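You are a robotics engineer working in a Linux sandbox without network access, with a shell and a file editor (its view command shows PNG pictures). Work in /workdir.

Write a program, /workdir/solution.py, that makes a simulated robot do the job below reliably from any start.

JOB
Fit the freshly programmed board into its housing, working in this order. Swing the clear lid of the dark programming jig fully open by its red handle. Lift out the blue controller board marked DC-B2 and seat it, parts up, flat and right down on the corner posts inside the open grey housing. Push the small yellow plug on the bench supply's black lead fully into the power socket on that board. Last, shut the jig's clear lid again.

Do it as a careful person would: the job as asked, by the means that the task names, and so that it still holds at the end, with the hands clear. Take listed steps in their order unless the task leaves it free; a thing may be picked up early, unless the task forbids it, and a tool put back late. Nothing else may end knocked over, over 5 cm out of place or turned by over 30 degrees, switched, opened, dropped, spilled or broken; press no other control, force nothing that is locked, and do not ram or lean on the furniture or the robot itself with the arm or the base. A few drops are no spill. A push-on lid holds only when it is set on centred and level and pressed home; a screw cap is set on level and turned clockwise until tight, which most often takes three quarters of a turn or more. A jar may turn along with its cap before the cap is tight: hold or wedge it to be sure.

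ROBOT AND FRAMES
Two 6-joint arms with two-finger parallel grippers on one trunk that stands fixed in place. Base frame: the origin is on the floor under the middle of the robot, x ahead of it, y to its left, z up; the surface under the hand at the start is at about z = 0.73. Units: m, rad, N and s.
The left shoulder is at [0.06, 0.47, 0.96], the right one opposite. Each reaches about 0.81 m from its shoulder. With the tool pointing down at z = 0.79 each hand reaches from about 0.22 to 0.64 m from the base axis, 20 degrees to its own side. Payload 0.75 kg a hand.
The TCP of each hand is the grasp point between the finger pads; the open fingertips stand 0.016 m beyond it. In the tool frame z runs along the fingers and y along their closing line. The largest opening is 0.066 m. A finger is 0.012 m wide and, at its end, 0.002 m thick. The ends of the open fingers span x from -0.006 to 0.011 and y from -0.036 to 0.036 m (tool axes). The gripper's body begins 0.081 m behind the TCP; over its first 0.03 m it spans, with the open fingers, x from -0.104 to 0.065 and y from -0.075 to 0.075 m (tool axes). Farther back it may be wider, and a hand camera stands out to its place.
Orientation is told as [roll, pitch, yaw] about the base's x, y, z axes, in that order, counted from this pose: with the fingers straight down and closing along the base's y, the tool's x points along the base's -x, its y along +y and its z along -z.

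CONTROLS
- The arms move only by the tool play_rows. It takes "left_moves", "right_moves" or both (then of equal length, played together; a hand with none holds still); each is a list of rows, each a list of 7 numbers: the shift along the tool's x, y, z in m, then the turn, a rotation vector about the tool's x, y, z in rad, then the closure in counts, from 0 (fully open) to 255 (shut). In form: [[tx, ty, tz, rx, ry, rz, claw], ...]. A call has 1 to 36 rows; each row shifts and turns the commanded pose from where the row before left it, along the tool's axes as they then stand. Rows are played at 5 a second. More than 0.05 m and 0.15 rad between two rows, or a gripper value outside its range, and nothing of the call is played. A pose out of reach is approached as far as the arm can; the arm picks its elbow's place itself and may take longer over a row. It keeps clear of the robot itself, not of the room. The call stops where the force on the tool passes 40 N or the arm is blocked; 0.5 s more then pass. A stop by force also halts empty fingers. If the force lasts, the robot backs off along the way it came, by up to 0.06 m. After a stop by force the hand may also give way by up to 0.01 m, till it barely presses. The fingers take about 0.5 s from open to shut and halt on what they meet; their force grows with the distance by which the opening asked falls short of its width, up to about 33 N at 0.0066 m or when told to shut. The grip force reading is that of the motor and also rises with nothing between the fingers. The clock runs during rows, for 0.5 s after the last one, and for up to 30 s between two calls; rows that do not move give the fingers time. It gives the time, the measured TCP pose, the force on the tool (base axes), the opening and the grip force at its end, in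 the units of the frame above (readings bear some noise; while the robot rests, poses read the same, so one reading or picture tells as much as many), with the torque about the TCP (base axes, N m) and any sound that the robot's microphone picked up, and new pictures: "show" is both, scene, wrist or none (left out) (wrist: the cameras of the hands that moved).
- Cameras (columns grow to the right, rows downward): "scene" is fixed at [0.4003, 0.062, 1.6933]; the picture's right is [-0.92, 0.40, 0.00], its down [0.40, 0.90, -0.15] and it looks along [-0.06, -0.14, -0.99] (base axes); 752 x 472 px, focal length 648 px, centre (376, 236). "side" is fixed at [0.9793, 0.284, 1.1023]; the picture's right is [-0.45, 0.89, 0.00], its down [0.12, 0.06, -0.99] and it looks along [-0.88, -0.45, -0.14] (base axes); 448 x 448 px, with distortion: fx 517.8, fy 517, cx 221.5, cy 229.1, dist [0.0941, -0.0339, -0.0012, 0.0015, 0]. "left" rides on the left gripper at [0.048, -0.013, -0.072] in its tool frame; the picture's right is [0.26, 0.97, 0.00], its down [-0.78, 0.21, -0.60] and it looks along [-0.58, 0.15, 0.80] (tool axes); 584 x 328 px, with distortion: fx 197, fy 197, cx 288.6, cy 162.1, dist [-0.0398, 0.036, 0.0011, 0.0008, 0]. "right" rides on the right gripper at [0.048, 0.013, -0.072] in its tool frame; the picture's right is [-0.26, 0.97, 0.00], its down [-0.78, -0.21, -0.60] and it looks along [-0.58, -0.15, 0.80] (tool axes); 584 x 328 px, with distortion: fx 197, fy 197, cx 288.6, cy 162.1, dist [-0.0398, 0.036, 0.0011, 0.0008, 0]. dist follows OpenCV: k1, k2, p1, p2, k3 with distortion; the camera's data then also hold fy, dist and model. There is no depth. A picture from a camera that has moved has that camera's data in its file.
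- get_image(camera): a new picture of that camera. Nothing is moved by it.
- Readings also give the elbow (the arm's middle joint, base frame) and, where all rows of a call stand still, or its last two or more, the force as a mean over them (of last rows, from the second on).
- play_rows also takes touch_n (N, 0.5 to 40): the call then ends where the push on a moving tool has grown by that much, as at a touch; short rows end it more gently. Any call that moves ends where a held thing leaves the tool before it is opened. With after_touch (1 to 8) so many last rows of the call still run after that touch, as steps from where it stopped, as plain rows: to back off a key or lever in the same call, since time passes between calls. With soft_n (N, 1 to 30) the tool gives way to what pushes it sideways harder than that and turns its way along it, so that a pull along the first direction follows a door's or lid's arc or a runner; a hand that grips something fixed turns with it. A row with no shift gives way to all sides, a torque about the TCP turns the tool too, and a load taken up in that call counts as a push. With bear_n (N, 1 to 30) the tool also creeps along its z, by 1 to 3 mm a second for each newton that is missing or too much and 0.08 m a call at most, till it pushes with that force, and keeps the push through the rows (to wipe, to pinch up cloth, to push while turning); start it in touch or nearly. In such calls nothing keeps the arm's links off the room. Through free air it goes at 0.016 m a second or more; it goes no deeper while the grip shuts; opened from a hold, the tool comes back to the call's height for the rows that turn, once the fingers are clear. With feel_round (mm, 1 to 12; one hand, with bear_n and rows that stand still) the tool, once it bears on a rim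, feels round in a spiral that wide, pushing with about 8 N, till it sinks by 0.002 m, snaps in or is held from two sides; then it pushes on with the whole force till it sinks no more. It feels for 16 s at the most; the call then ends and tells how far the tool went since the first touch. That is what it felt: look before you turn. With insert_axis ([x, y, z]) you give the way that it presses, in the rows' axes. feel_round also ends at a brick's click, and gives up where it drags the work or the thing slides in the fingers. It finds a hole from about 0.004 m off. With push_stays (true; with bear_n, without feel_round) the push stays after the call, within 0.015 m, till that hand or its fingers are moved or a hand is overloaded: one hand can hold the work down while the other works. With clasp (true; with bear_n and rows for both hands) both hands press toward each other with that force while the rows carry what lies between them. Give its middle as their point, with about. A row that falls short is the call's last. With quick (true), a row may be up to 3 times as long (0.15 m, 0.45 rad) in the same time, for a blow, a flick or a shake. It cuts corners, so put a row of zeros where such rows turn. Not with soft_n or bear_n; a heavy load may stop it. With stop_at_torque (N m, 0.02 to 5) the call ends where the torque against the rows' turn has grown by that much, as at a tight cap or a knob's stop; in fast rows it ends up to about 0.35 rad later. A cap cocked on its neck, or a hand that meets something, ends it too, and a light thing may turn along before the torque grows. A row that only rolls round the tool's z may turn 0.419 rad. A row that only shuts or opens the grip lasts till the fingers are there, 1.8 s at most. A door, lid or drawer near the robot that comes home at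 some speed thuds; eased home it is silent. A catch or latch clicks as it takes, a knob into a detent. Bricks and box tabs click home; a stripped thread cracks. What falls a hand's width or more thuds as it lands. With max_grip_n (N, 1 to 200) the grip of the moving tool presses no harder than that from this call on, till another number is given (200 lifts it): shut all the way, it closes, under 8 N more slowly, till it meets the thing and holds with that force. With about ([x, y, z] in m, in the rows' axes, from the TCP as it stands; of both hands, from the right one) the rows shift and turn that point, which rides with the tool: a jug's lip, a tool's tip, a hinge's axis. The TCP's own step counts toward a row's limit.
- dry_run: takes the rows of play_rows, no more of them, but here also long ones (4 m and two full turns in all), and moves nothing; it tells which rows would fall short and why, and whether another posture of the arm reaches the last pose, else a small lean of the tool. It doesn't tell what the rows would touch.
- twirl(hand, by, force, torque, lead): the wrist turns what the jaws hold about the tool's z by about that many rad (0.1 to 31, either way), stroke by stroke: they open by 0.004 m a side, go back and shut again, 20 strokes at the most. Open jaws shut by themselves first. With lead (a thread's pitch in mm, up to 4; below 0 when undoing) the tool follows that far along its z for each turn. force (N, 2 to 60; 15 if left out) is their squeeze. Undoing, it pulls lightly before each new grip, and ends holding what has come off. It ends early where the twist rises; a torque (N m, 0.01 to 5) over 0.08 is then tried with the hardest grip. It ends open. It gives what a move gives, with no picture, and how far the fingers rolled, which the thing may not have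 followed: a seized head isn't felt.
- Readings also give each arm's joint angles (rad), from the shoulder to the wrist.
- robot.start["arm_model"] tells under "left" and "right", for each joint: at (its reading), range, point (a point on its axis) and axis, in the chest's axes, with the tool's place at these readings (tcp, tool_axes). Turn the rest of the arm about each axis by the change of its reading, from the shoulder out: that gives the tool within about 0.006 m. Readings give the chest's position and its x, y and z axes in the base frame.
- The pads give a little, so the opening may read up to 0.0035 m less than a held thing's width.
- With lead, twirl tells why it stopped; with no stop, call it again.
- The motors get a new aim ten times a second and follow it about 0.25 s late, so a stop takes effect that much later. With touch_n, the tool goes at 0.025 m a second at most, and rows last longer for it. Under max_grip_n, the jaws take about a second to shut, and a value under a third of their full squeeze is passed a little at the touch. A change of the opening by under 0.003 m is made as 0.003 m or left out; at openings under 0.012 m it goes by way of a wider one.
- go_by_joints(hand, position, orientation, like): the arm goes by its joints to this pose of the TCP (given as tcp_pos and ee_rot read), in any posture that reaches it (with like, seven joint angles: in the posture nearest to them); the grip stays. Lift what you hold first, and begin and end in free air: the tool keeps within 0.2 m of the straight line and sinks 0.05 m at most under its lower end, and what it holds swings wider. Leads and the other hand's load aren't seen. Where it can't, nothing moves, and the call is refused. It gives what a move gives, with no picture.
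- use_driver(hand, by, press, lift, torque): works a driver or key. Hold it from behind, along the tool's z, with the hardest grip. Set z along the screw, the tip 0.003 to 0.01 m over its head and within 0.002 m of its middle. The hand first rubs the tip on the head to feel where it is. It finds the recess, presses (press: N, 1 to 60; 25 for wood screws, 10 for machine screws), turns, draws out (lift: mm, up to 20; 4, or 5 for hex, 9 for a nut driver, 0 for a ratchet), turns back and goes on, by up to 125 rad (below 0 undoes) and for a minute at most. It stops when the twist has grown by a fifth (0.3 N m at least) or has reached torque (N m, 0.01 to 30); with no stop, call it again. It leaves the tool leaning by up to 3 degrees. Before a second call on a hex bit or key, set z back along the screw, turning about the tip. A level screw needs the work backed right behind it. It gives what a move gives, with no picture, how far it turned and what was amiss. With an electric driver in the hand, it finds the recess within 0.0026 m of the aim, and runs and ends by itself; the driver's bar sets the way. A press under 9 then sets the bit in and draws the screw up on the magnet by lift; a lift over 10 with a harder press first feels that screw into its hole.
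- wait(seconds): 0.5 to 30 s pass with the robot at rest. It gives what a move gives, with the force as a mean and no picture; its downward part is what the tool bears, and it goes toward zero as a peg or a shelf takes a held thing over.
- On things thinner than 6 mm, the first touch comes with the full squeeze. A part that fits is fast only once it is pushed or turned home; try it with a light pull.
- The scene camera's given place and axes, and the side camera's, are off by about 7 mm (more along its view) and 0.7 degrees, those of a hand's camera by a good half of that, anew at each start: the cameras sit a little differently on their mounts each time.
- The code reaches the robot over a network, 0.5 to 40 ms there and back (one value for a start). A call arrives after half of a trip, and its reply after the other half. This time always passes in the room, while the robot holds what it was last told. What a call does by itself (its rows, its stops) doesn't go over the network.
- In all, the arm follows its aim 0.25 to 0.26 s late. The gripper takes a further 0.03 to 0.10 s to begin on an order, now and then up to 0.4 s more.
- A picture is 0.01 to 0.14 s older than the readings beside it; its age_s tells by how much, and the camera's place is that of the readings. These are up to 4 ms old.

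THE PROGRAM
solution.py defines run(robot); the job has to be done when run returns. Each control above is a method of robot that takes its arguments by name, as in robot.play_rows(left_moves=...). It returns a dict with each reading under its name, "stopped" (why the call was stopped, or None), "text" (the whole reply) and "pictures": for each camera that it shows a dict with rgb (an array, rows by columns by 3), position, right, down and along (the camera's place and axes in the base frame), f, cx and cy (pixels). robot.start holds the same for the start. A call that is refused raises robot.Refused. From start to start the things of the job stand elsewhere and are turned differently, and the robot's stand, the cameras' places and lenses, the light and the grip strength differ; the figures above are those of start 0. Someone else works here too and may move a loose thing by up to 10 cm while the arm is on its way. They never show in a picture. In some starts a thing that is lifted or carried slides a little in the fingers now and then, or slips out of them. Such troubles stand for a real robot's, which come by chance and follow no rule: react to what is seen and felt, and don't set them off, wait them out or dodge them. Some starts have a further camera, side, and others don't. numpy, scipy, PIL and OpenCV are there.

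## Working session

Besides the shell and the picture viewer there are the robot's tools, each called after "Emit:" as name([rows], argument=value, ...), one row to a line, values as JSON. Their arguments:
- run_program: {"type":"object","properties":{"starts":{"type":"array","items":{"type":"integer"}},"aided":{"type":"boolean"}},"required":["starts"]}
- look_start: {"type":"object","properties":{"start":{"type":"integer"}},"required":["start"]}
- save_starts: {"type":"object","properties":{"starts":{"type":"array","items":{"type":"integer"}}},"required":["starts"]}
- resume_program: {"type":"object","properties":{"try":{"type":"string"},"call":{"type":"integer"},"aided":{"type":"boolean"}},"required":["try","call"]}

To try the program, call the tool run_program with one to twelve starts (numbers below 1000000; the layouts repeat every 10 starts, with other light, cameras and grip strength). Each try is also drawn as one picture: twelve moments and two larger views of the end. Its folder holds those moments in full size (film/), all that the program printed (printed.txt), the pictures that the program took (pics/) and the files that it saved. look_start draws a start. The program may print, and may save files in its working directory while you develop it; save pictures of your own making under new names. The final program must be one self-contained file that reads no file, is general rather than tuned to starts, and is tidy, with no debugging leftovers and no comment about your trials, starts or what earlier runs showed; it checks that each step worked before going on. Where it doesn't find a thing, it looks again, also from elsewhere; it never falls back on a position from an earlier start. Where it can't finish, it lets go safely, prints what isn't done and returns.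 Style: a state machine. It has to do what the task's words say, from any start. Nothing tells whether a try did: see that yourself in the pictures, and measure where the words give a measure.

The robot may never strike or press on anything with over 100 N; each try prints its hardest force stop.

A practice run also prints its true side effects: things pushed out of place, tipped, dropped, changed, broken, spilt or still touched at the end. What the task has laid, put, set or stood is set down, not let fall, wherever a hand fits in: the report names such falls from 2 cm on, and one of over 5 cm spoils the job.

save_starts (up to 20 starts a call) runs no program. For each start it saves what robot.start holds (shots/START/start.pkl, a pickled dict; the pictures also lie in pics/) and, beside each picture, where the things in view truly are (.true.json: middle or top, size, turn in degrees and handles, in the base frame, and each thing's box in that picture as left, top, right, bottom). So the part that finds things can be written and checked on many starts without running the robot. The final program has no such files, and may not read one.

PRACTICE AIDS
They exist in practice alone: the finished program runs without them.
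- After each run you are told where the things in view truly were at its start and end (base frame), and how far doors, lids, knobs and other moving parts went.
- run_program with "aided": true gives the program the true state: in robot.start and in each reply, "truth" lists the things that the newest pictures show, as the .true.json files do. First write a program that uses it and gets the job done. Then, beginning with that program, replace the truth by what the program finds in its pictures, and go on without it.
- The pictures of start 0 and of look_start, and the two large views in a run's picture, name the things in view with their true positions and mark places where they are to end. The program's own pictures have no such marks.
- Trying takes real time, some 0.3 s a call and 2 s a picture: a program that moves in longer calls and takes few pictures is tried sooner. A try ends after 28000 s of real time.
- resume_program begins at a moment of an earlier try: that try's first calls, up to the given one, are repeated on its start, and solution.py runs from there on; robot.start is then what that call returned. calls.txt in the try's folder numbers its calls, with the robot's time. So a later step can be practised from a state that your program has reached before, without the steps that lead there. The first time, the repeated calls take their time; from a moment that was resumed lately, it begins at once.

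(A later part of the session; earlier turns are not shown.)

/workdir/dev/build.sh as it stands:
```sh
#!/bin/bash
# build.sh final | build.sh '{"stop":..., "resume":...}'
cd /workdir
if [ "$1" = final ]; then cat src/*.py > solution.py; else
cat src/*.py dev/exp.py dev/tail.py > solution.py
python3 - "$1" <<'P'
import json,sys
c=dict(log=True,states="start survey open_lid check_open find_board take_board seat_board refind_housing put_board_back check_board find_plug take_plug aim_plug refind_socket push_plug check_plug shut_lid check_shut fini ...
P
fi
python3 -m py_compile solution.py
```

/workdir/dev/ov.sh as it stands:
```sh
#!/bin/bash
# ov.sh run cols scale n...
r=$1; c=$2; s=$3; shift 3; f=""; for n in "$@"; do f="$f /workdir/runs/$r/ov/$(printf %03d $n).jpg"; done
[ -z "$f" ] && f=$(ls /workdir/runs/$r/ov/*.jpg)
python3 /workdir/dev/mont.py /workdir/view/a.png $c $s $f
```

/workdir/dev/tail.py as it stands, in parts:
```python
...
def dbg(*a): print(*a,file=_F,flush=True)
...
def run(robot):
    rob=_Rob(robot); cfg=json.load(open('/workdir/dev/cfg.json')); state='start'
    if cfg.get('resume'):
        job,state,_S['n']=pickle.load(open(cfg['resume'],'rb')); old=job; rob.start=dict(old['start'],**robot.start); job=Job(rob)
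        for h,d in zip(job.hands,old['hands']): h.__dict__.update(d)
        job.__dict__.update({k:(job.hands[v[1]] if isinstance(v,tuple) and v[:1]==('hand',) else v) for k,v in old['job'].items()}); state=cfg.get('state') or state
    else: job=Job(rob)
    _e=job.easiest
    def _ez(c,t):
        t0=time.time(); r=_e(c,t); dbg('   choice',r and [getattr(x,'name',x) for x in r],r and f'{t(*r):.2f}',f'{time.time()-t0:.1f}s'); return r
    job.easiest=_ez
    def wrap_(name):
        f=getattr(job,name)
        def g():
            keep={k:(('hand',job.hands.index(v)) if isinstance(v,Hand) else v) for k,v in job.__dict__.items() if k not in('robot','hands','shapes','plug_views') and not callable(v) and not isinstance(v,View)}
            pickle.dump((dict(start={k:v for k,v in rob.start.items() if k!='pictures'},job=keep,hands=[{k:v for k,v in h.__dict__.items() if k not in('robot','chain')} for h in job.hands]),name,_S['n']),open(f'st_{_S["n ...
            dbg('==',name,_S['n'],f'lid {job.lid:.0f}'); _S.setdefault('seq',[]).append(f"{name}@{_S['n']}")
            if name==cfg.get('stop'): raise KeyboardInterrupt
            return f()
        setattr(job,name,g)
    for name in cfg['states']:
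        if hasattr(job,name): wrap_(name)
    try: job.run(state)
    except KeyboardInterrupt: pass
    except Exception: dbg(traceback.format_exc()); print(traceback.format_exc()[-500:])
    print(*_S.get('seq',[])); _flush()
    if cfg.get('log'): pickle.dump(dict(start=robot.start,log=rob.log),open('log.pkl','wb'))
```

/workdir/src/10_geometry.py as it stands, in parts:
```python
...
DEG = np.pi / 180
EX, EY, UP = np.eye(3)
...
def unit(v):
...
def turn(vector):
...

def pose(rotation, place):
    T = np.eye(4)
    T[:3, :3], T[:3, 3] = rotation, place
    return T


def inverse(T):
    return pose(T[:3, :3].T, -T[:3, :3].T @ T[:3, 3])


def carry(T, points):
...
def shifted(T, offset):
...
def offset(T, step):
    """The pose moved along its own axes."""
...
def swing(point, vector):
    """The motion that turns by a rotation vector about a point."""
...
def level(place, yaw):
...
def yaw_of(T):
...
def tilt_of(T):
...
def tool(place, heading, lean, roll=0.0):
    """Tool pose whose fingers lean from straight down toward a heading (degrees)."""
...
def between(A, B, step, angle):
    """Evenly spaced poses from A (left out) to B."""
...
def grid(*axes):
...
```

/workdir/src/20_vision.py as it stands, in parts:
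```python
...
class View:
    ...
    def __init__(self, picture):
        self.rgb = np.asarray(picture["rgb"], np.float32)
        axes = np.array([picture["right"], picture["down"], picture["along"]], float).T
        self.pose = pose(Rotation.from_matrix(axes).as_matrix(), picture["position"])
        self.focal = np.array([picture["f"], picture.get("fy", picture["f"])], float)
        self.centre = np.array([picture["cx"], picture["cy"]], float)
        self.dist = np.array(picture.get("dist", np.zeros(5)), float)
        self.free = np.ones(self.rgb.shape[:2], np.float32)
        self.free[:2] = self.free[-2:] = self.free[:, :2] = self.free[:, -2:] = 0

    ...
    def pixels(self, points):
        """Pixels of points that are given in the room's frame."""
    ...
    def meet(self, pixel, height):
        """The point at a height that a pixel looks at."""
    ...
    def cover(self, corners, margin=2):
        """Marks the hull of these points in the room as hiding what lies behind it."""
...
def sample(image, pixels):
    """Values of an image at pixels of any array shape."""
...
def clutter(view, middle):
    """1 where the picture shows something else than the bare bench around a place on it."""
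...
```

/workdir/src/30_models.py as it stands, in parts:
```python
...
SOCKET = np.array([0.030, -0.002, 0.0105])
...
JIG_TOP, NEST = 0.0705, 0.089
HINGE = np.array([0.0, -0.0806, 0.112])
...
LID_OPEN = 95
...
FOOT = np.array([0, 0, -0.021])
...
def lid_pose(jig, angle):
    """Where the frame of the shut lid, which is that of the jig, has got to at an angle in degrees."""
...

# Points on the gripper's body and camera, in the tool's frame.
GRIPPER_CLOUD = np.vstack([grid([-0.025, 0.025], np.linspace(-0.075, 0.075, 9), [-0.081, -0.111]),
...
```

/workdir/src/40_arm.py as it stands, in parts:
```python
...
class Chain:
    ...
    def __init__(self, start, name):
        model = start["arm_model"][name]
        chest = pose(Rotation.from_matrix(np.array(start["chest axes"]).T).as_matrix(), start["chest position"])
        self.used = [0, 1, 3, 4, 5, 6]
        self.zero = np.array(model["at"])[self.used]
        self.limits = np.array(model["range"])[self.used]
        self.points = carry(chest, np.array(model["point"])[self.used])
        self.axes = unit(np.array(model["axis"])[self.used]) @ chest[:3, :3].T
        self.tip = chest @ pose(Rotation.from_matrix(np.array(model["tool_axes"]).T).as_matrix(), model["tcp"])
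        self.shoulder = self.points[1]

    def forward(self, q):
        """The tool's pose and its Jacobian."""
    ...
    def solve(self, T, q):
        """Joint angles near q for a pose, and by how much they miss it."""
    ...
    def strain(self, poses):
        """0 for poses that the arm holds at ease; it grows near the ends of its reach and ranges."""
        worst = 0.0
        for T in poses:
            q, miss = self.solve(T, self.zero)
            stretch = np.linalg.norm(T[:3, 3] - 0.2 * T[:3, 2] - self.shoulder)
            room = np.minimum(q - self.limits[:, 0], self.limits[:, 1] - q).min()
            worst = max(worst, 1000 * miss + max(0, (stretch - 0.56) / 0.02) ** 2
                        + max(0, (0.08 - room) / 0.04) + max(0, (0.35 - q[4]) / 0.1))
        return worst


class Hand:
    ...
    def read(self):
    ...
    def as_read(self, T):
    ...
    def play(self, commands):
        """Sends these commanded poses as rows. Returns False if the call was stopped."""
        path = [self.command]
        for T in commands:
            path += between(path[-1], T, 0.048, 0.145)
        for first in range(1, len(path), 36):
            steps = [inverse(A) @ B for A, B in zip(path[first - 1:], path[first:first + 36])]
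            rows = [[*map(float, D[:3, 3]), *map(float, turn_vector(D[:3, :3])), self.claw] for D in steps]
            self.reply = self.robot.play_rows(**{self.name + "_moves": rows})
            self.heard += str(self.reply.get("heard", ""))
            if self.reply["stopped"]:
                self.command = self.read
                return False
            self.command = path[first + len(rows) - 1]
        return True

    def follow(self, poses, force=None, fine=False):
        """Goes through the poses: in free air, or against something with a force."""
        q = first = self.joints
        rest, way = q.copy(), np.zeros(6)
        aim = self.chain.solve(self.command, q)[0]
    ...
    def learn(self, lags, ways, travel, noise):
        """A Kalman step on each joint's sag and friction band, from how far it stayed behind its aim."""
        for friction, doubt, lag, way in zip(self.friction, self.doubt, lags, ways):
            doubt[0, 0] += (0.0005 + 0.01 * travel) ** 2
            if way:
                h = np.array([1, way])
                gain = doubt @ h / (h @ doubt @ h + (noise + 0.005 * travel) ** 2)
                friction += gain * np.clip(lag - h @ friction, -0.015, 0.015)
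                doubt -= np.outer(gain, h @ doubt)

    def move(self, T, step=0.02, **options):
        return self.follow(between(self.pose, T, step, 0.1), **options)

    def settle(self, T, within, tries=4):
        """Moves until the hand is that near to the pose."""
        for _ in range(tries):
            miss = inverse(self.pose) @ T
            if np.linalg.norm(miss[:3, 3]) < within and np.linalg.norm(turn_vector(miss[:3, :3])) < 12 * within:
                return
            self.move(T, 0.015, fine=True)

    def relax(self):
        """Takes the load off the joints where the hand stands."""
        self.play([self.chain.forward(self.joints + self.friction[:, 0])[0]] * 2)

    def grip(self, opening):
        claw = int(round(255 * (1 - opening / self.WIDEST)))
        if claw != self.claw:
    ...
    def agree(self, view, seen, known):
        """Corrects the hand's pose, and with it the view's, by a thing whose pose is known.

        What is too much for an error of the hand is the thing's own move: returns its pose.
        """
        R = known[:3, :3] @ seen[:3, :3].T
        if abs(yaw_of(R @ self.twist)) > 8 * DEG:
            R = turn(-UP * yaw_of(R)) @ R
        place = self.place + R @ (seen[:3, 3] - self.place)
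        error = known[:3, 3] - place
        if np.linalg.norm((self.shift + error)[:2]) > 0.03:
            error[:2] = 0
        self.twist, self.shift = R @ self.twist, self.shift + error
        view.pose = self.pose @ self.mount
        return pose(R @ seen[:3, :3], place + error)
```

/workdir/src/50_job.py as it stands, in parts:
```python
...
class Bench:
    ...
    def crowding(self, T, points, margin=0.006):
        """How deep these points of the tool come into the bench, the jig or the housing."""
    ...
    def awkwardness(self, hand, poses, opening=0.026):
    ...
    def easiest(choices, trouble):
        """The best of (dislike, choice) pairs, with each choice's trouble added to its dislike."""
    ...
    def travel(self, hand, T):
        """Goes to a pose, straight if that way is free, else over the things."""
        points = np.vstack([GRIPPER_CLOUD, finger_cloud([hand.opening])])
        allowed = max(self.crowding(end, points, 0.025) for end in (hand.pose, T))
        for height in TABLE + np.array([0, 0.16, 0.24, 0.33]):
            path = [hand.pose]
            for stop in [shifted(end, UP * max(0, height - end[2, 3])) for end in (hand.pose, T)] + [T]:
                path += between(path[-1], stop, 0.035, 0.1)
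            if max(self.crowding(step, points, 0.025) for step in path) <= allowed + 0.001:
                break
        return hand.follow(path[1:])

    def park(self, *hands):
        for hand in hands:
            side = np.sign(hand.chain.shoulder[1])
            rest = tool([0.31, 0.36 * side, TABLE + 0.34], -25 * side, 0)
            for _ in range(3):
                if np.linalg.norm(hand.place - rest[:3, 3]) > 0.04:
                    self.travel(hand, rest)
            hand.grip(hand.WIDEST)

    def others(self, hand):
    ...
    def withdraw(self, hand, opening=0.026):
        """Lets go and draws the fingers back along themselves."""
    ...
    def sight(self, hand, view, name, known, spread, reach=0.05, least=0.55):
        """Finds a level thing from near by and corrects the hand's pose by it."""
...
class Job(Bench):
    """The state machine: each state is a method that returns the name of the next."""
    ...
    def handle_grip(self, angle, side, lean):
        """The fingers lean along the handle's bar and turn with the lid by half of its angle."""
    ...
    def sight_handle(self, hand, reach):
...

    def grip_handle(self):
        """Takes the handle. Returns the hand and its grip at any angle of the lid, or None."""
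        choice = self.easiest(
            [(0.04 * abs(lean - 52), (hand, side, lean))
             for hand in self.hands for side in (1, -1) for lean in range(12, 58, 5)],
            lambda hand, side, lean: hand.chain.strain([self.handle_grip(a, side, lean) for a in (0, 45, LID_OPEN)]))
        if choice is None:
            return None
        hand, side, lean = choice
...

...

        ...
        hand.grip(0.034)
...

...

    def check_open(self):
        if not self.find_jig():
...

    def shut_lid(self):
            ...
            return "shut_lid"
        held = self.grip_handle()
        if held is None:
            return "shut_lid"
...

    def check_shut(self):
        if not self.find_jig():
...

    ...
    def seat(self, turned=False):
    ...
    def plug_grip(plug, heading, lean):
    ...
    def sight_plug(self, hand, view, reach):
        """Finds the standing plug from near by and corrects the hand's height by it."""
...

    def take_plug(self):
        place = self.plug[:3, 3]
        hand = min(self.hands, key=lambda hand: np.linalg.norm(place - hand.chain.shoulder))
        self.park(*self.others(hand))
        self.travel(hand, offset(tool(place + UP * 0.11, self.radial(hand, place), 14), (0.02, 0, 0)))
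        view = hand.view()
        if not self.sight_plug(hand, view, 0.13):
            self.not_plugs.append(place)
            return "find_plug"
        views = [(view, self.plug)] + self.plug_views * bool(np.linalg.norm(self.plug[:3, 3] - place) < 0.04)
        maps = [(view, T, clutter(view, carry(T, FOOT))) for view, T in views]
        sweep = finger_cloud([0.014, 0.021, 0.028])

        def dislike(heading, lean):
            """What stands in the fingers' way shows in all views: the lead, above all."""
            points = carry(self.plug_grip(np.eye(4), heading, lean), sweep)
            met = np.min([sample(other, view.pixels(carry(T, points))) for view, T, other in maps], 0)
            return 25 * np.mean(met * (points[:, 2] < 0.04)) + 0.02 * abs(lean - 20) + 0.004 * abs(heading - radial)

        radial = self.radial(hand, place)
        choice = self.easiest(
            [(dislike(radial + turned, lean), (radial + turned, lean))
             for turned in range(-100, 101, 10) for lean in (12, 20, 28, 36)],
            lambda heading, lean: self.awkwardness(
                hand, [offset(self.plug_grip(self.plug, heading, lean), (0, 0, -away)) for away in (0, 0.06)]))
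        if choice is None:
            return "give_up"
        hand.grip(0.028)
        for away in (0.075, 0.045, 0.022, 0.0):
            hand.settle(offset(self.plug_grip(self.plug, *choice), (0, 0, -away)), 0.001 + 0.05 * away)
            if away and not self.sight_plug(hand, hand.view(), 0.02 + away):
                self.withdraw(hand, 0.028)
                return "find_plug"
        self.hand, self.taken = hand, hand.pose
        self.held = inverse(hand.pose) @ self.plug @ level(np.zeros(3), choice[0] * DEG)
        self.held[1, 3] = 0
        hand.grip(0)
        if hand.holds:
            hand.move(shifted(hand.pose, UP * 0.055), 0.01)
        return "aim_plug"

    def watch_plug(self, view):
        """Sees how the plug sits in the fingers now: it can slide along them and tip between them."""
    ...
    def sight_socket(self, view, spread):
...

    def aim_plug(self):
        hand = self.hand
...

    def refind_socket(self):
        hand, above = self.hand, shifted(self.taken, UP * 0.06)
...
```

View /workdir/view/a.png

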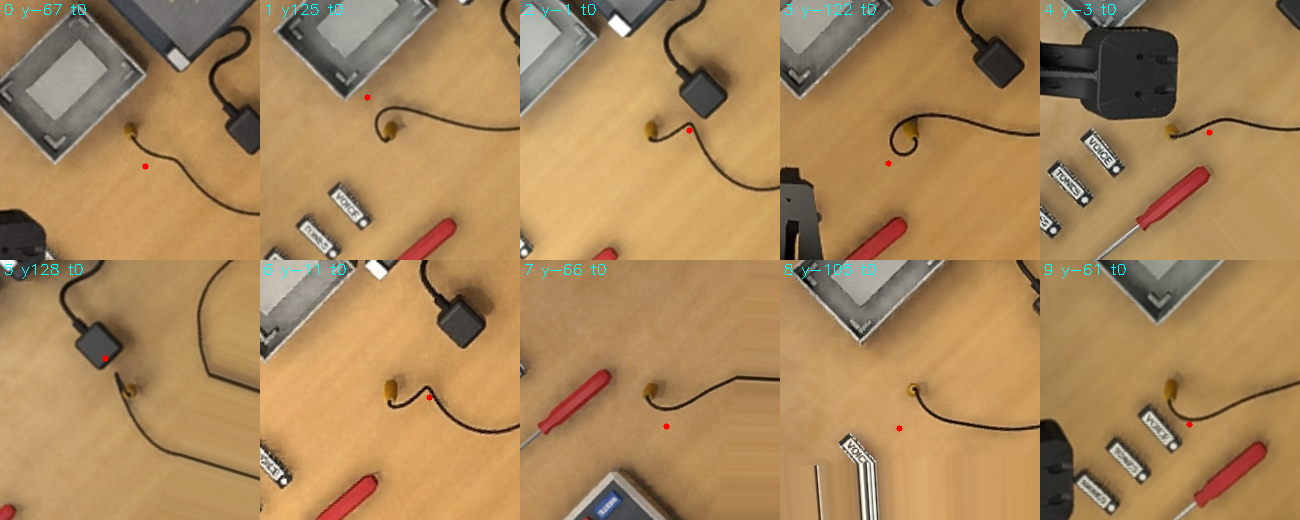

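```bash
cd /workdir; grep -B1 '^@' runs/018_start0/dbg.txt | grep agree | tail -9 | cut -c1-120; grep scores runs/018_start0/dbg.txt | cut -c150-; f=$(ls runs/018_start0/ov/*.jpg | tail -7 | sed 's/.*\///; s/.jpg//'); echo $f; set -- $f; dev/ov.sh 018_start0 2 0.667 $1 $3 $4 $5
```

```text
   agree r [ 379.8 -129.2  743. ] y44.2 t0.0 twist [-0.2 -0.9  0.1] shift [ 5.5 -8.4  0.2]
   agree r [ 379.8 -129.2  743. ] y44.2 t0.0 twist [-0.6 -0.8  0. ] shift [ 5.5 -8.3 -0.1]
   agree r [ 379.8 -129.2  743. ] y44.2 t0.0 twist [-0.4 -0.7 -0.1] shift [ 5.2 -8.7  0.2]
   agree r [ 379.8 -129.2  743. ] y44.2 t0.0 twist [-0.2 -0.8 -1.1] shift [ 4.7 -9.3  0.1]
   agree r [ 379.8 -129.2  743. ] y44.2 t0.0 twist [-0.1 -0.7 -1.5] shift [ 5.5 -9.4  0.2]
   agree r [ 379.8 -129.2  743. ] y44.1 t0.0 twist [-0.  -0.5 -1.7] shift [ 5.5 -9.7  0.4]
   agree r [ 379.8 -129.2  743.1] y43.9 t0.0 twist [ 0.5  0.3 -2.3] shift [ 6.7 -9.5  0.7]
   agree r [ 379.8 -129.2  743.4] y43.3 t0.0 twist [ 0.7  1.7 -3.8] shift [11.5 -6.8  0. ]
   agree r [ 379.8 -129.2  744.2] y43.3 t0.0 twist [ 1.1  1.3 -2.8] shift [11.  -0.3  0.5]
1:0.80/0.88 283:0.81/0.87 287:0.84/0.87 289:0.82/0.88 291:0.78/0.87 293:0.80/0.87 299:0.75/0.88 301:0.80/0.87 303:0.79/0.87 305:0.81/0.86 310:0.83/0.75 312:0.25/0.61 314:0.03/0.48 316:0.06/0.46
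301 303 305 310 312 314 316
```

View /workdir/view/a.png

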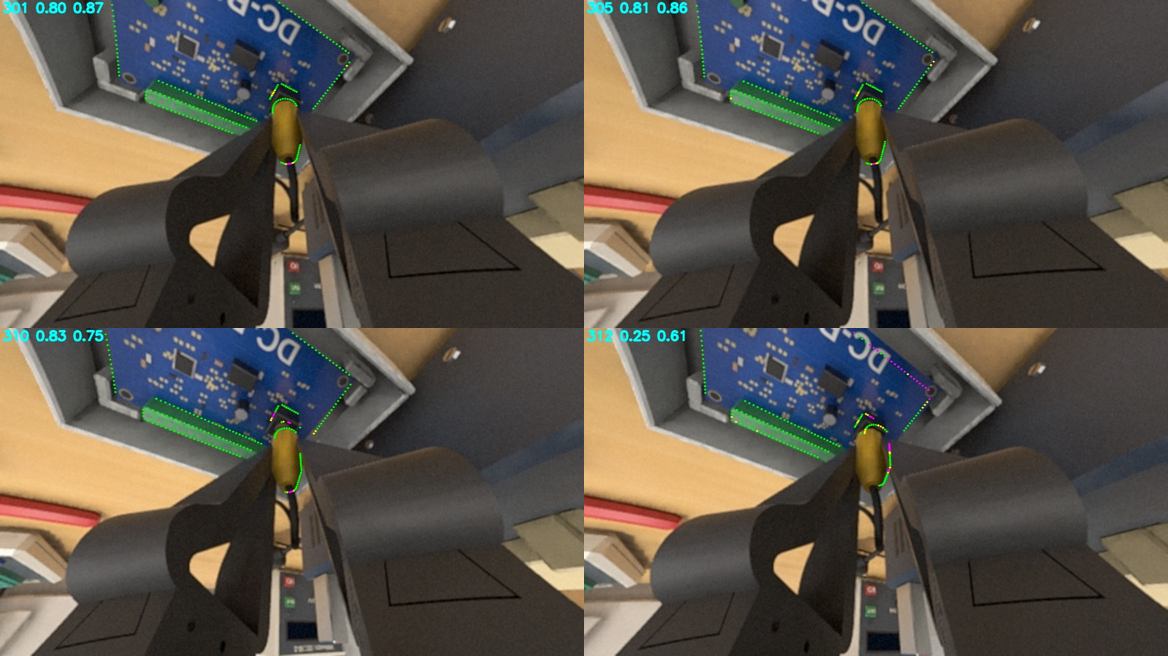

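```bash
cd /workdir; cp -r src dev/src_old2
python3 - <<'P'
import re
def sub(f,a,b):
    s=open(f).read(); assert s.count(a)==1,(f,a,s.count(a)); open(f,'w').write(s.replace(a,b))
def cut(f,a,b,new):
    s=open(f).read(); i=s.index(a); j=s.index(b,i); open(f,'w').write(s[:i]+new+s[j:])
g='src/10_geometry.py'
sub(g,'''def inverse(T):
    return pose(T[:3, :3].T, -T[:3, :3].T @ T[:3, 3])
''','''def inverse(T):
    return np.linalg.inv(T)
''')
sub(g,'''def pose(rotation''','''def square(matrix):
    """The nearest true rotation."""
    return Rotation.from_matrix(matrix).as_matrix()


def pose(rotation''')
sub('src/20_vision.py','Rotation.from_matrix(axes).as_matrix()','square(axes)')
a='src/40_arm.py'
sub(a,'Rotation.from_matrix(np.array(start["chest axes"]).T).as_matrix()','square(np.array(start["chest axes"]).T)')
sub(a,'Rotation.from_matrix(np.array(model["tool_axes"]).T).as_matrix()','square(np.array(model["tool_axes"]).T)')
sub(a,'''max(0, (0.35 - q[4]) / 0.1))''','''max(0, (0.5 - q[4]) / 0.15) ** 2)''')
sub(a,'''        R = known[:3, :3] @ seen[:3, :3].T
''','''        R = square(known[:3, :3] @ seen[:3, :3].T)
''')
sub(a,'''            if self.reply["stopped"]:
                self.command = self.read
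                return False
''','''            if self.reply["stopped"]:
                self.command = self.read
                return False
            if "out of reach" in self.reply["text"]:
                self.command = self.read
                self.reply = self.robot.go_by_joints(hand=self.name, position=self.reply[self.name + "_tcp_pos"],
                                                     orientation=self.reply[self.name + "_ee_rot"],
                                                     like=self.reply[self.name + "_joint angles"])
                return False
''')
sub(a,'''                doubt -= np.outer(gain, h @ doubt)

    def move(self, T, step=0.02, **options):
        return self.follow(between(self.pose, T, step, 0.1), **options)
''','''                doubt -= np.outer(gain, h @ doubt)
        self.friction = np.clip(self.friction, [-0.04, 0], [0.04, 0.03])

    def line(self, places, step):
        """Poses from here through these places to a last pose.

        The tool turns as if the joints turned evenly, so the wrist never has to straighten.
        """
        corners = np.array([self.place, *places[:-1], places[-1][:3, 3]])
        first, last = self.joints, self.chain.solve(self.as_read(places[-1]), self.chain.zero)[0]
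        along = np.r_[0, np.cumsum(np.linalg.norm(np.diff(corners, axis=0), axis=1) + 1e-9)]
        count = int(max(along[-1] / step, abs(last - first).max() / 0.12)) + 1
        return [pose(self.twist @ self.chain.forward(first + share * (last - first))[0][:3, :3],
                     [np.interp(share * along[-1], along, axis) for axis in corners.T])
                for share in np.arange(1, count + 1) / count]

    def move(self, T, step=0.02, **options):
        return self.follow(self.line([T], step), **options)
''')
j='src/50_job.py'
cut(j,'            path = [hand.pose]\n','    def park','''            path = hand.line([[*end[:2, 3], max(height, end[2, 3])] for end in (hand.pose, T)] + [T], 0.03)
            if max(self.crowding(step, points, 0.025) for step in path) <= allowed + 0.001:
                break
        return hand.follow(path)

''')
cut(j,'    def grip_handle','    def check_open','''    def choose_handle_grip(self):
        """The hand, the end of the bar that it comes from and its lean, or None."""
        return self.easiest(
            [(0.04 * abs(lean - 52), (hand, side, lean))
             for hand in self.hands for side in (1, -1) for lean in range(12, 58, 5)],
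            lambda hand, side, lean: hand.chain.strain([self.handle_grip(a, side, lean) for a in (0, 45, LID_OPEN)]))

    def grip_handle(self, hand, side, lean):
        def back(away):
            T = self.handle_grip(self.lid, side, lean)
            return shifted(T, away * unit(lid_pose(self.jig, self.lid)[:3, 2] - 2 * T[:3, 2]))

        self.travel(hand, back(0.1))
        hand.grip(0.034)
        for reach, away in ((0.05, 0.05), (0.025, 0.025), (0.012, 0.0)):
            if not self.sight_handle(hand, reach):
                return False
            hand.settle(back(away), 0.002 + 0.05 * away, 3)
        hand.grip(0)
        return hand.holds

    def hold_jig_down(self, hand, side):
        """The jig stands loose and its catch can lift it: shut fingers press on the front of its top."""
        def touch(heading, lean, height=0.0):
            T = self.jig @ tool([0.025 * side, 0.062, JIG_TOP + height], heading, lean)
            return offset(T, (-0.008, 0, -0.016))

        choice = self.easiest(
            [(0.02 * abs(lean - 50) + 0.01 * abs(turned - 30), (-90 - side * turned, lean))
             for turned in range(0, 61, 10) for lean in range(40, 61, 5)],
            lambda heading, lean: self.awkwardness(
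                hand, [offset(touch(heading, lean, 0.007), (0, 0, -away)) for away in (0, 0.05)], 0))
        if choice is None:
            return True
        self.travel(hand, self.jig @ tool([0, 0.07, 0.2], choice[0], 18))
        jig = self.sight(hand, hand.view(), "shut jig" if self.lid == 0 else "jig", self.jig, self.ROUGH, least=0.45)
        if jig is None:
            return False
        self.jig = jig
        hand.grip(0)
        self.travel(hand, offset(touch(*choice, 0.03), (0, 0, -0.06)))
        hand.settle(touch(*choice, 0.008), 0.002)
        hand.move(touch(*choice, -0.004), 0.003, force=-1.0 * UP)
        hand.follow([hand.pose] * 2, -8.0 * UP)
        return True

    def swing_lid(self, hand, end):
        """Leads the handle along its arc, in short steps from wherever it has got to."""
        def bearing():
            _, y, z = carry(inverse(self.jig), hand.place) - HINGE
            return np.arctan2(z, y) / DEG

        def turned(angle):
            motion = swing(carry(self.jig, HINGE), self.jig[:3, 0] * angle * DEG)
            return pose(turn(self.jig[:3, 0] * angle * DEG / 2) @ hand.pose[:3, :3], carry(motion, hand.place))

        zero, way, start = bearing() - self.lid, np.sign(end - LID_OPEN / 2), hand.pose
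        for force in np.arange(4, 21, 1.5):
            if way > 0 and self.lid < 5 and hand.holds:
                hand.follow([start], force * UP, fine=True)
                self.lid = bearing() - zero
        for _ in range(16):
            step = np.clip(way * (end - self.lid), 3, 16)
            along = unit(turned(way * (step + 1))[:3, 3] - turned(way * step)[:3, 3])
            unstopped = hand.follow([turned(way * a) for a in np.linspace(0, step, 2 + int(step / 2.1))[1:]], along)
            before, self.lid = self.lid, bearing() - zero
            stalled = unstopped and way * (self.lid - before) < 1 and abs(end - self.lid) < 10
            if stalled or way * (self.lid - end) > 6 or not hand.holds:
                break

    def open_lid(self):
        choice = self.choose_handle_grip()
        if choice is None:
            return "give_up"
        hand, side, _ = choice
        helper, = self.others(hand)
        if not self.hold_jig_down(helper, side):
            return "check_open"
        if self.grip_handle(*choice):
            self.swing_lid(hand, LID_OPEN)
        self.withdraw(hand, 0.034)
        self.withdraw(helper, 0)
        return "check_open"

''')
cut(j,'        held = self.grip_handle()\n','    def check_shut','''        choice = self.choose_handle_grip()
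        if choice is None:
            return "give_up"
        hand = choice[0]
        if self.grip_handle(*choice):
            self.swing_lid(hand, 0)
        pressed, down = hand.holds and self.lid < 10, hand.pose
        for force in (4, 8, 12) * bool(pressed):
            hand.follow([down] * 2, -force * UP)
        self.withdraw(hand, 0.034)
        return "check_shut" if pressed else "shut_lid"

''')
cut(j,'    def take_plug','    def watch_plug','''    def take_plug(self):
        place = self.plug[:3, 3]
        hand = min(self.hands, key=lambda hand: np.linalg.norm(place - hand.chain.shoulder))
        self.park(*self.others(hand))
        radial, views = self.radial(hand, place), []
        for height, turned, reach in ((0.11, 30, 0.13), (0.09, -35, 0.04)):
            hovers = [offset(tool(self.plug[:3, 3] + UP * height, radial + turned, lean), (0.02, 0, 0))
                      for lean in range(10, 46, 7)]
            self.travel(hand, min(hovers, key=lambda T: hand.chain.strain([T])))
            view = hand.view()
            if not self.sight_plug(hand, view, reach):
                self.not_plugs += [place] * (not views)
                return "find_plug"
            views.append((view, self.plug))
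        if np.linalg.norm(self.plug[:3, 3] - place) < 0.04:
            views += self.plug_views
        things = surroundings(views)

        def dislike(heading, lean):
            """Whatever stands in the fingers' way, the lead above all, may knock the plug over."""
            met = finger_depth(carry(inverse(self.plug_grip(np.eye(4), heading, lean)), things), 0.026)
            return 0.03 * np.clip(1 + met / 0.004, 0, 1).sum() + 0.03 * abs(lean - 12) + 0.004 * abs(heading)

        choice = self.easiest(
            [(dislike(radial + turned, lean), (radial + turned, lean))
             for turned in range(-120, 121, 10) for lean in (5, 12, 20, 28, 36)],
            lambda heading, lean: self.awkwardness(
                hand, [offset(self.plug_grip(self.plug, heading, lean), (0, 0, -away)) for away in (0, 0.06)]))
        if choice is None:
            return "give_up"
        hand.grip(0.026)
        for away in (0.075, 0.045, 0.022, 0.0):
            hand.settle(offset(self.plug_grip(self.plug, *choice), (0, 0, -away)), 0.001 + 0.05 * away)
            if away and not self.sight_plug(hand, hand.view(), 0.02 + away):
                self.withdraw(hand, 0.026)
                return "find_plug"
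        self.hand, self.taken = hand, hand.pose
        self.held = inverse(hand.pose) @ self.plug @ level(np.zeros(3), choice[0] * DEG)
        self.held[1, 3] = 0
        hand.grip(0)
        if hand.holds:
            hand.move(shifted(hand.pose, UP * 0.055), 0.01)
            self.watch_plug(hand.view())
        return "aim_plug"

''')
cut(j,'    def aim_plug','    def refind_socket','''    def plug_offset(self, spread):
        """Looks at plug and socket. Returns the view, or None if the socket isn't there."""
        hand = self.hand
        view = hand.view()
        self.watch_plug(view)
        view.cover(carry(hand.pose @ self.held, self.shapes["plug"].skin))
        return view if self.sight_socket(view, spread) else None

    def aim_plug(self):
        hand = self.hand

        def over(height, heading):
            return level(carry(self.seat(), SOCKET) - FOOT + UP * height, heading * DEG) @ inverse(self.held)

        if not hand.holds:
            self.withdraw(hand)
            return "find_plug"
        now = yaw_of(hand.pose @ self.held) / DEG
        choice = self.easiest([(0.004 * abs(heading - now) + 0.004 * abs(heading), (heading,))
                               for heading in range(-130, 131, 10)],
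                              lambda heading: self.awkwardness(hand, [over(0, heading), over(0.035, heading)]))
        if choice is None:
            return "give_up"
        spread = self.ROUGH
        for height in (0.035, 0.014, 0.006):
            hand.settle(over(height, *choice), 0.001 + 0.08 * height)
            if not hand.holds:
                return "aim_plug"
            if not self.plug_offset(spread):
                return "refind_socket"
            spread = self.FINE
        for _ in range(3):
            hand.settle(over(0.005, *choice), 0.0008)
            hand.move(over(-0.003, *choice), 0.002, force=-0.5 * UP)
            if not hand.holds or not (view := self.plug_offset(self.FINE)):
                break
            # The foot rests on the socket's top, which tells how far it is from the camera.
            plug, socket = hand.pose @ self.held, carry(self.seat(), SOCKET)
            foot = view.meet(view.pixels(carry(plug, FOOT)), socket[2])
            dbg('touch', (foot - socket) * 1e3, (foot - carry(plug, FOOT)) * 1e3, tilt_of(plug) / DEG)
            if np.linalg.norm(foot - socket) < 0.0027:
                return "push_plug"
            self.held = inverse(hand.pose) @ shifted(plug, foot - carry(plug, FOOT))
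            hand.move(shifted(hand.pose, UP * 0.005), 0.003)
        hand.move(shifted(hand.pose, UP * 0.02), 0.005)
        return "aim_plug"

''')
v='src/20_vision.py'
s=open(v).read()
s+='''

def surroundings(views):
    """Points around the plug, from its frame, at which all views show something else than the bench."""
    points = grid(*[np.arange(-0.06, 0.06, 0.002)] * 2, np.arange(-0.012, 0.06, 0.002))
    points = points[(np.hypot(points[:, 0], points[:, 1]) > 0.011) | (points[:, 2] > 0.018)]
    for view, plug in views:
        points = points[sample(clutter(view, carry(plug, FOOT)), view.pixels(carry(plug, points))) > 0.4]
    return points
'''
open(v,'w').write(s)
sub('src/30_models.py','''# Points on the gripper's body''','''def finger_depth(points, opening):
    """How deep points in the tool's frame lie in the way of the fingers, as they come and then shut."""
    x, y, back = points[:, 0], abs(points[:, 1]), 0.016 - points[:, 2]
    inner = np.where(back < 0.022, 0.008, opening / 2)
    return np.min([back, 0.008 + 0.22 * back - x, x + 0.001 + 0.37 * back,
                   y - inner, opening / 2 + 0.001 + 0.4 * back - y], 0)


# Points on the gripper's body''')
P
cat > dev/exp.py <<'P'

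_sur = surroundings
def surroundings(views):
    p = _sur(views); pickle.dump(p, open(f'sur_{_S["n"]}.pkl', 'wb')); dbg('   surroundings', len(p)); return p

def _exp(self):
    hand = self.hands[0]
    self.park(hand)
    hand.play([tool([0.75, 0.47, 1.1], 0, 0)])
    dbg(hand.reply['text'][-600:].split('chest')[0][-200:], hand.read[:3, 3] * 1e3, hand.command[:3, 3] * 1e3)
    hand.play([hand.command] * 2)
    dbg(hand.reply['text'].split('chest')[0][-200:], hand.read[:3, 3] * 1e3)
    self.park(hand)
    return 'start'
Job.exp = _exp
P
sed -i "s/state='start'\$/state=cfg.get('state') or 'start'/" dev/tail.py; grep -n "state=cfg.get('state') or 'start'" dev/tail.py | cut -c1-60
dev/build.sh '{"state":"exp"}'
```

```text
56:    rob=_Rob(robot); cfg=json.load(open('/workdir/dev/cfg
```

Emit:
run_program(starts=[0], aided=true)

```text
start 0: the program ran to its end; ended at 352 s after 179 calls; force stops 0; side effects: none; picture: runs/019_start0/film.png
truly, at the start (base frame, m): programming jig lid middle [0.487, 0.036, 0.843], turned to -0.0 degrees (shut 0.0, open 95.0); controller board middle [0.484, 0.039, 0.823], turned -135.0 degrees; controller housing top [0.375, -0.12, 0.741], turned -135.0 degrees; supply lead plug middle [0.441, -0.17, 0.748], turned -67.0 degrees; programming jig power button middle [0.367, 0.039, 0.758], slid to -0.0 (shut 0.0, open 0.002); firmware dial middle [0.395, 0.078, 0.76], turned to 0.0 degrees (shut 0.0, open 90.0); controller housing middle [0.375, -0.12, 0.746], turned -135.0 degrees; jig test key middle [0.45, 0.121, 0.75], slid to -0.0 (shut 0.0, open 0.002); programming jig middle [0.491, 0.032, 0.788], turned -135.0 degrees; jig program key middle [0.477, 0.148, 0.75], slid to -0.0 (shut 0.0, open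 0.002); housing cover middle [0.12, -0.262, 0.734], turned -135.0 degrees; memory chip middle [0.365, -0.314, 0.734], turned -138.0 degrees; memory chip middle [0.333, -0.346, 0.734], turned -135.0 degrees; memory chip middle [0.301, -0.378, 0.734], turned -132.0 degrees; programming jig cord middle [0.537, -0.094, 0.746]; programming jig plug middle [0.558, -0.163, 0.751], turned -135.0 degrees
truly, at the end (base frame, m): programming jig lid middle [0.487, 0.038, 0.843], turned to -0.0 degrees (shut 0.0, open 95.0); controller board middle [0.376, -0.117, 0.747], turned -135.0 degrees; controller housing top [0.375, -0.119, 0.741], turned -136.0 degrees; supply lead plug middle [0.398, -0.098, 0.772], turned -14.0 degrees; memory chip middle [0.301, -0.378, 0.734], turned -132.0 degrees; memory chip middle [0.333, -0.346, 0.734], turned -135.0 degrees; memory chip middle [0.365, -0.314, 0.734], turned -138.0 degrees; lithium cell middle [0.219, -0.464, 0.739], turned -133.0 degrees; lithium cell middle [0.183, -0.428, 0.739], turned -131.0 degrees; lithium cell middle [0.251, -0.496, 0.739], turned -135.0 degrees; chip erase key middle [0.448, -0.479, 0.762], slid to -0.0 (shut 0.0, open 0.002); terminal screwdriver middle [0.409, -0.381, 0.738], turned -140.0 degrees; chip write key middle [0.473, -0.453, 0.762], slid to -0.0 (shut 0.0, open 0.002); charger start key middle [0.358, -0.568, 0.76], slid to -0.0 (shut 0.0, open 0.002); chip socket lever middle [0.51, -0.547, 0.814], turned to 85.0 degrees (shut 0.0, open 85.0); charger storage key middle [0.323, -0.604, 0.76], slid to -0.0 (shut 0.0, open 0.002)
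truly, parts that move: programming jig lid turns from 0 (shut) to 95 (open) degrees: -0 at the start, -0 to 95 on the way, -0 at the end; programming jig power button slides from 0 (shut) to 2 (open) mm: -0 at the start, -0 to -0 on the way, -0 at the end; firmware dial turns from 0 (shut) to 90 (open) degrees: 0 at the start, 0 to 0 on the way, 0 at the end; jig test key slides from 0 (shut) to 2 (open) mm: -0 at the start, -0 to -0 on the way, -0 at the end; jig program key slides from 0 (shut) to 2 (open) mm: -0 at the start, -0 to -0 on the way, -0 at the end; chip erase key slides from 0 (shut) to 2 (open) mm: -0 at the start, -0 to -0 on the way, -0 at the end; chip write key slides from 0 (shut) to 2 (open) mm: -0 at the start, -0 to -0 on the way, -0 at the end; chip socket lever turns from 0 (shut) to 85 (open) degrees: 85 at the start, 85 to 85 on the way, 85 at the end
exp@0 start@5 survey@5 open_lid@8 check_open@47 take_board@53 seat_board@66 find_board@69 take_board@74 seat_board@89 check_board@109 find_plug@114 take_plug@116 aim_plug@132 push_plug@143 check_plug@149 shut_lid@151 check_shut@176 finish@179
```

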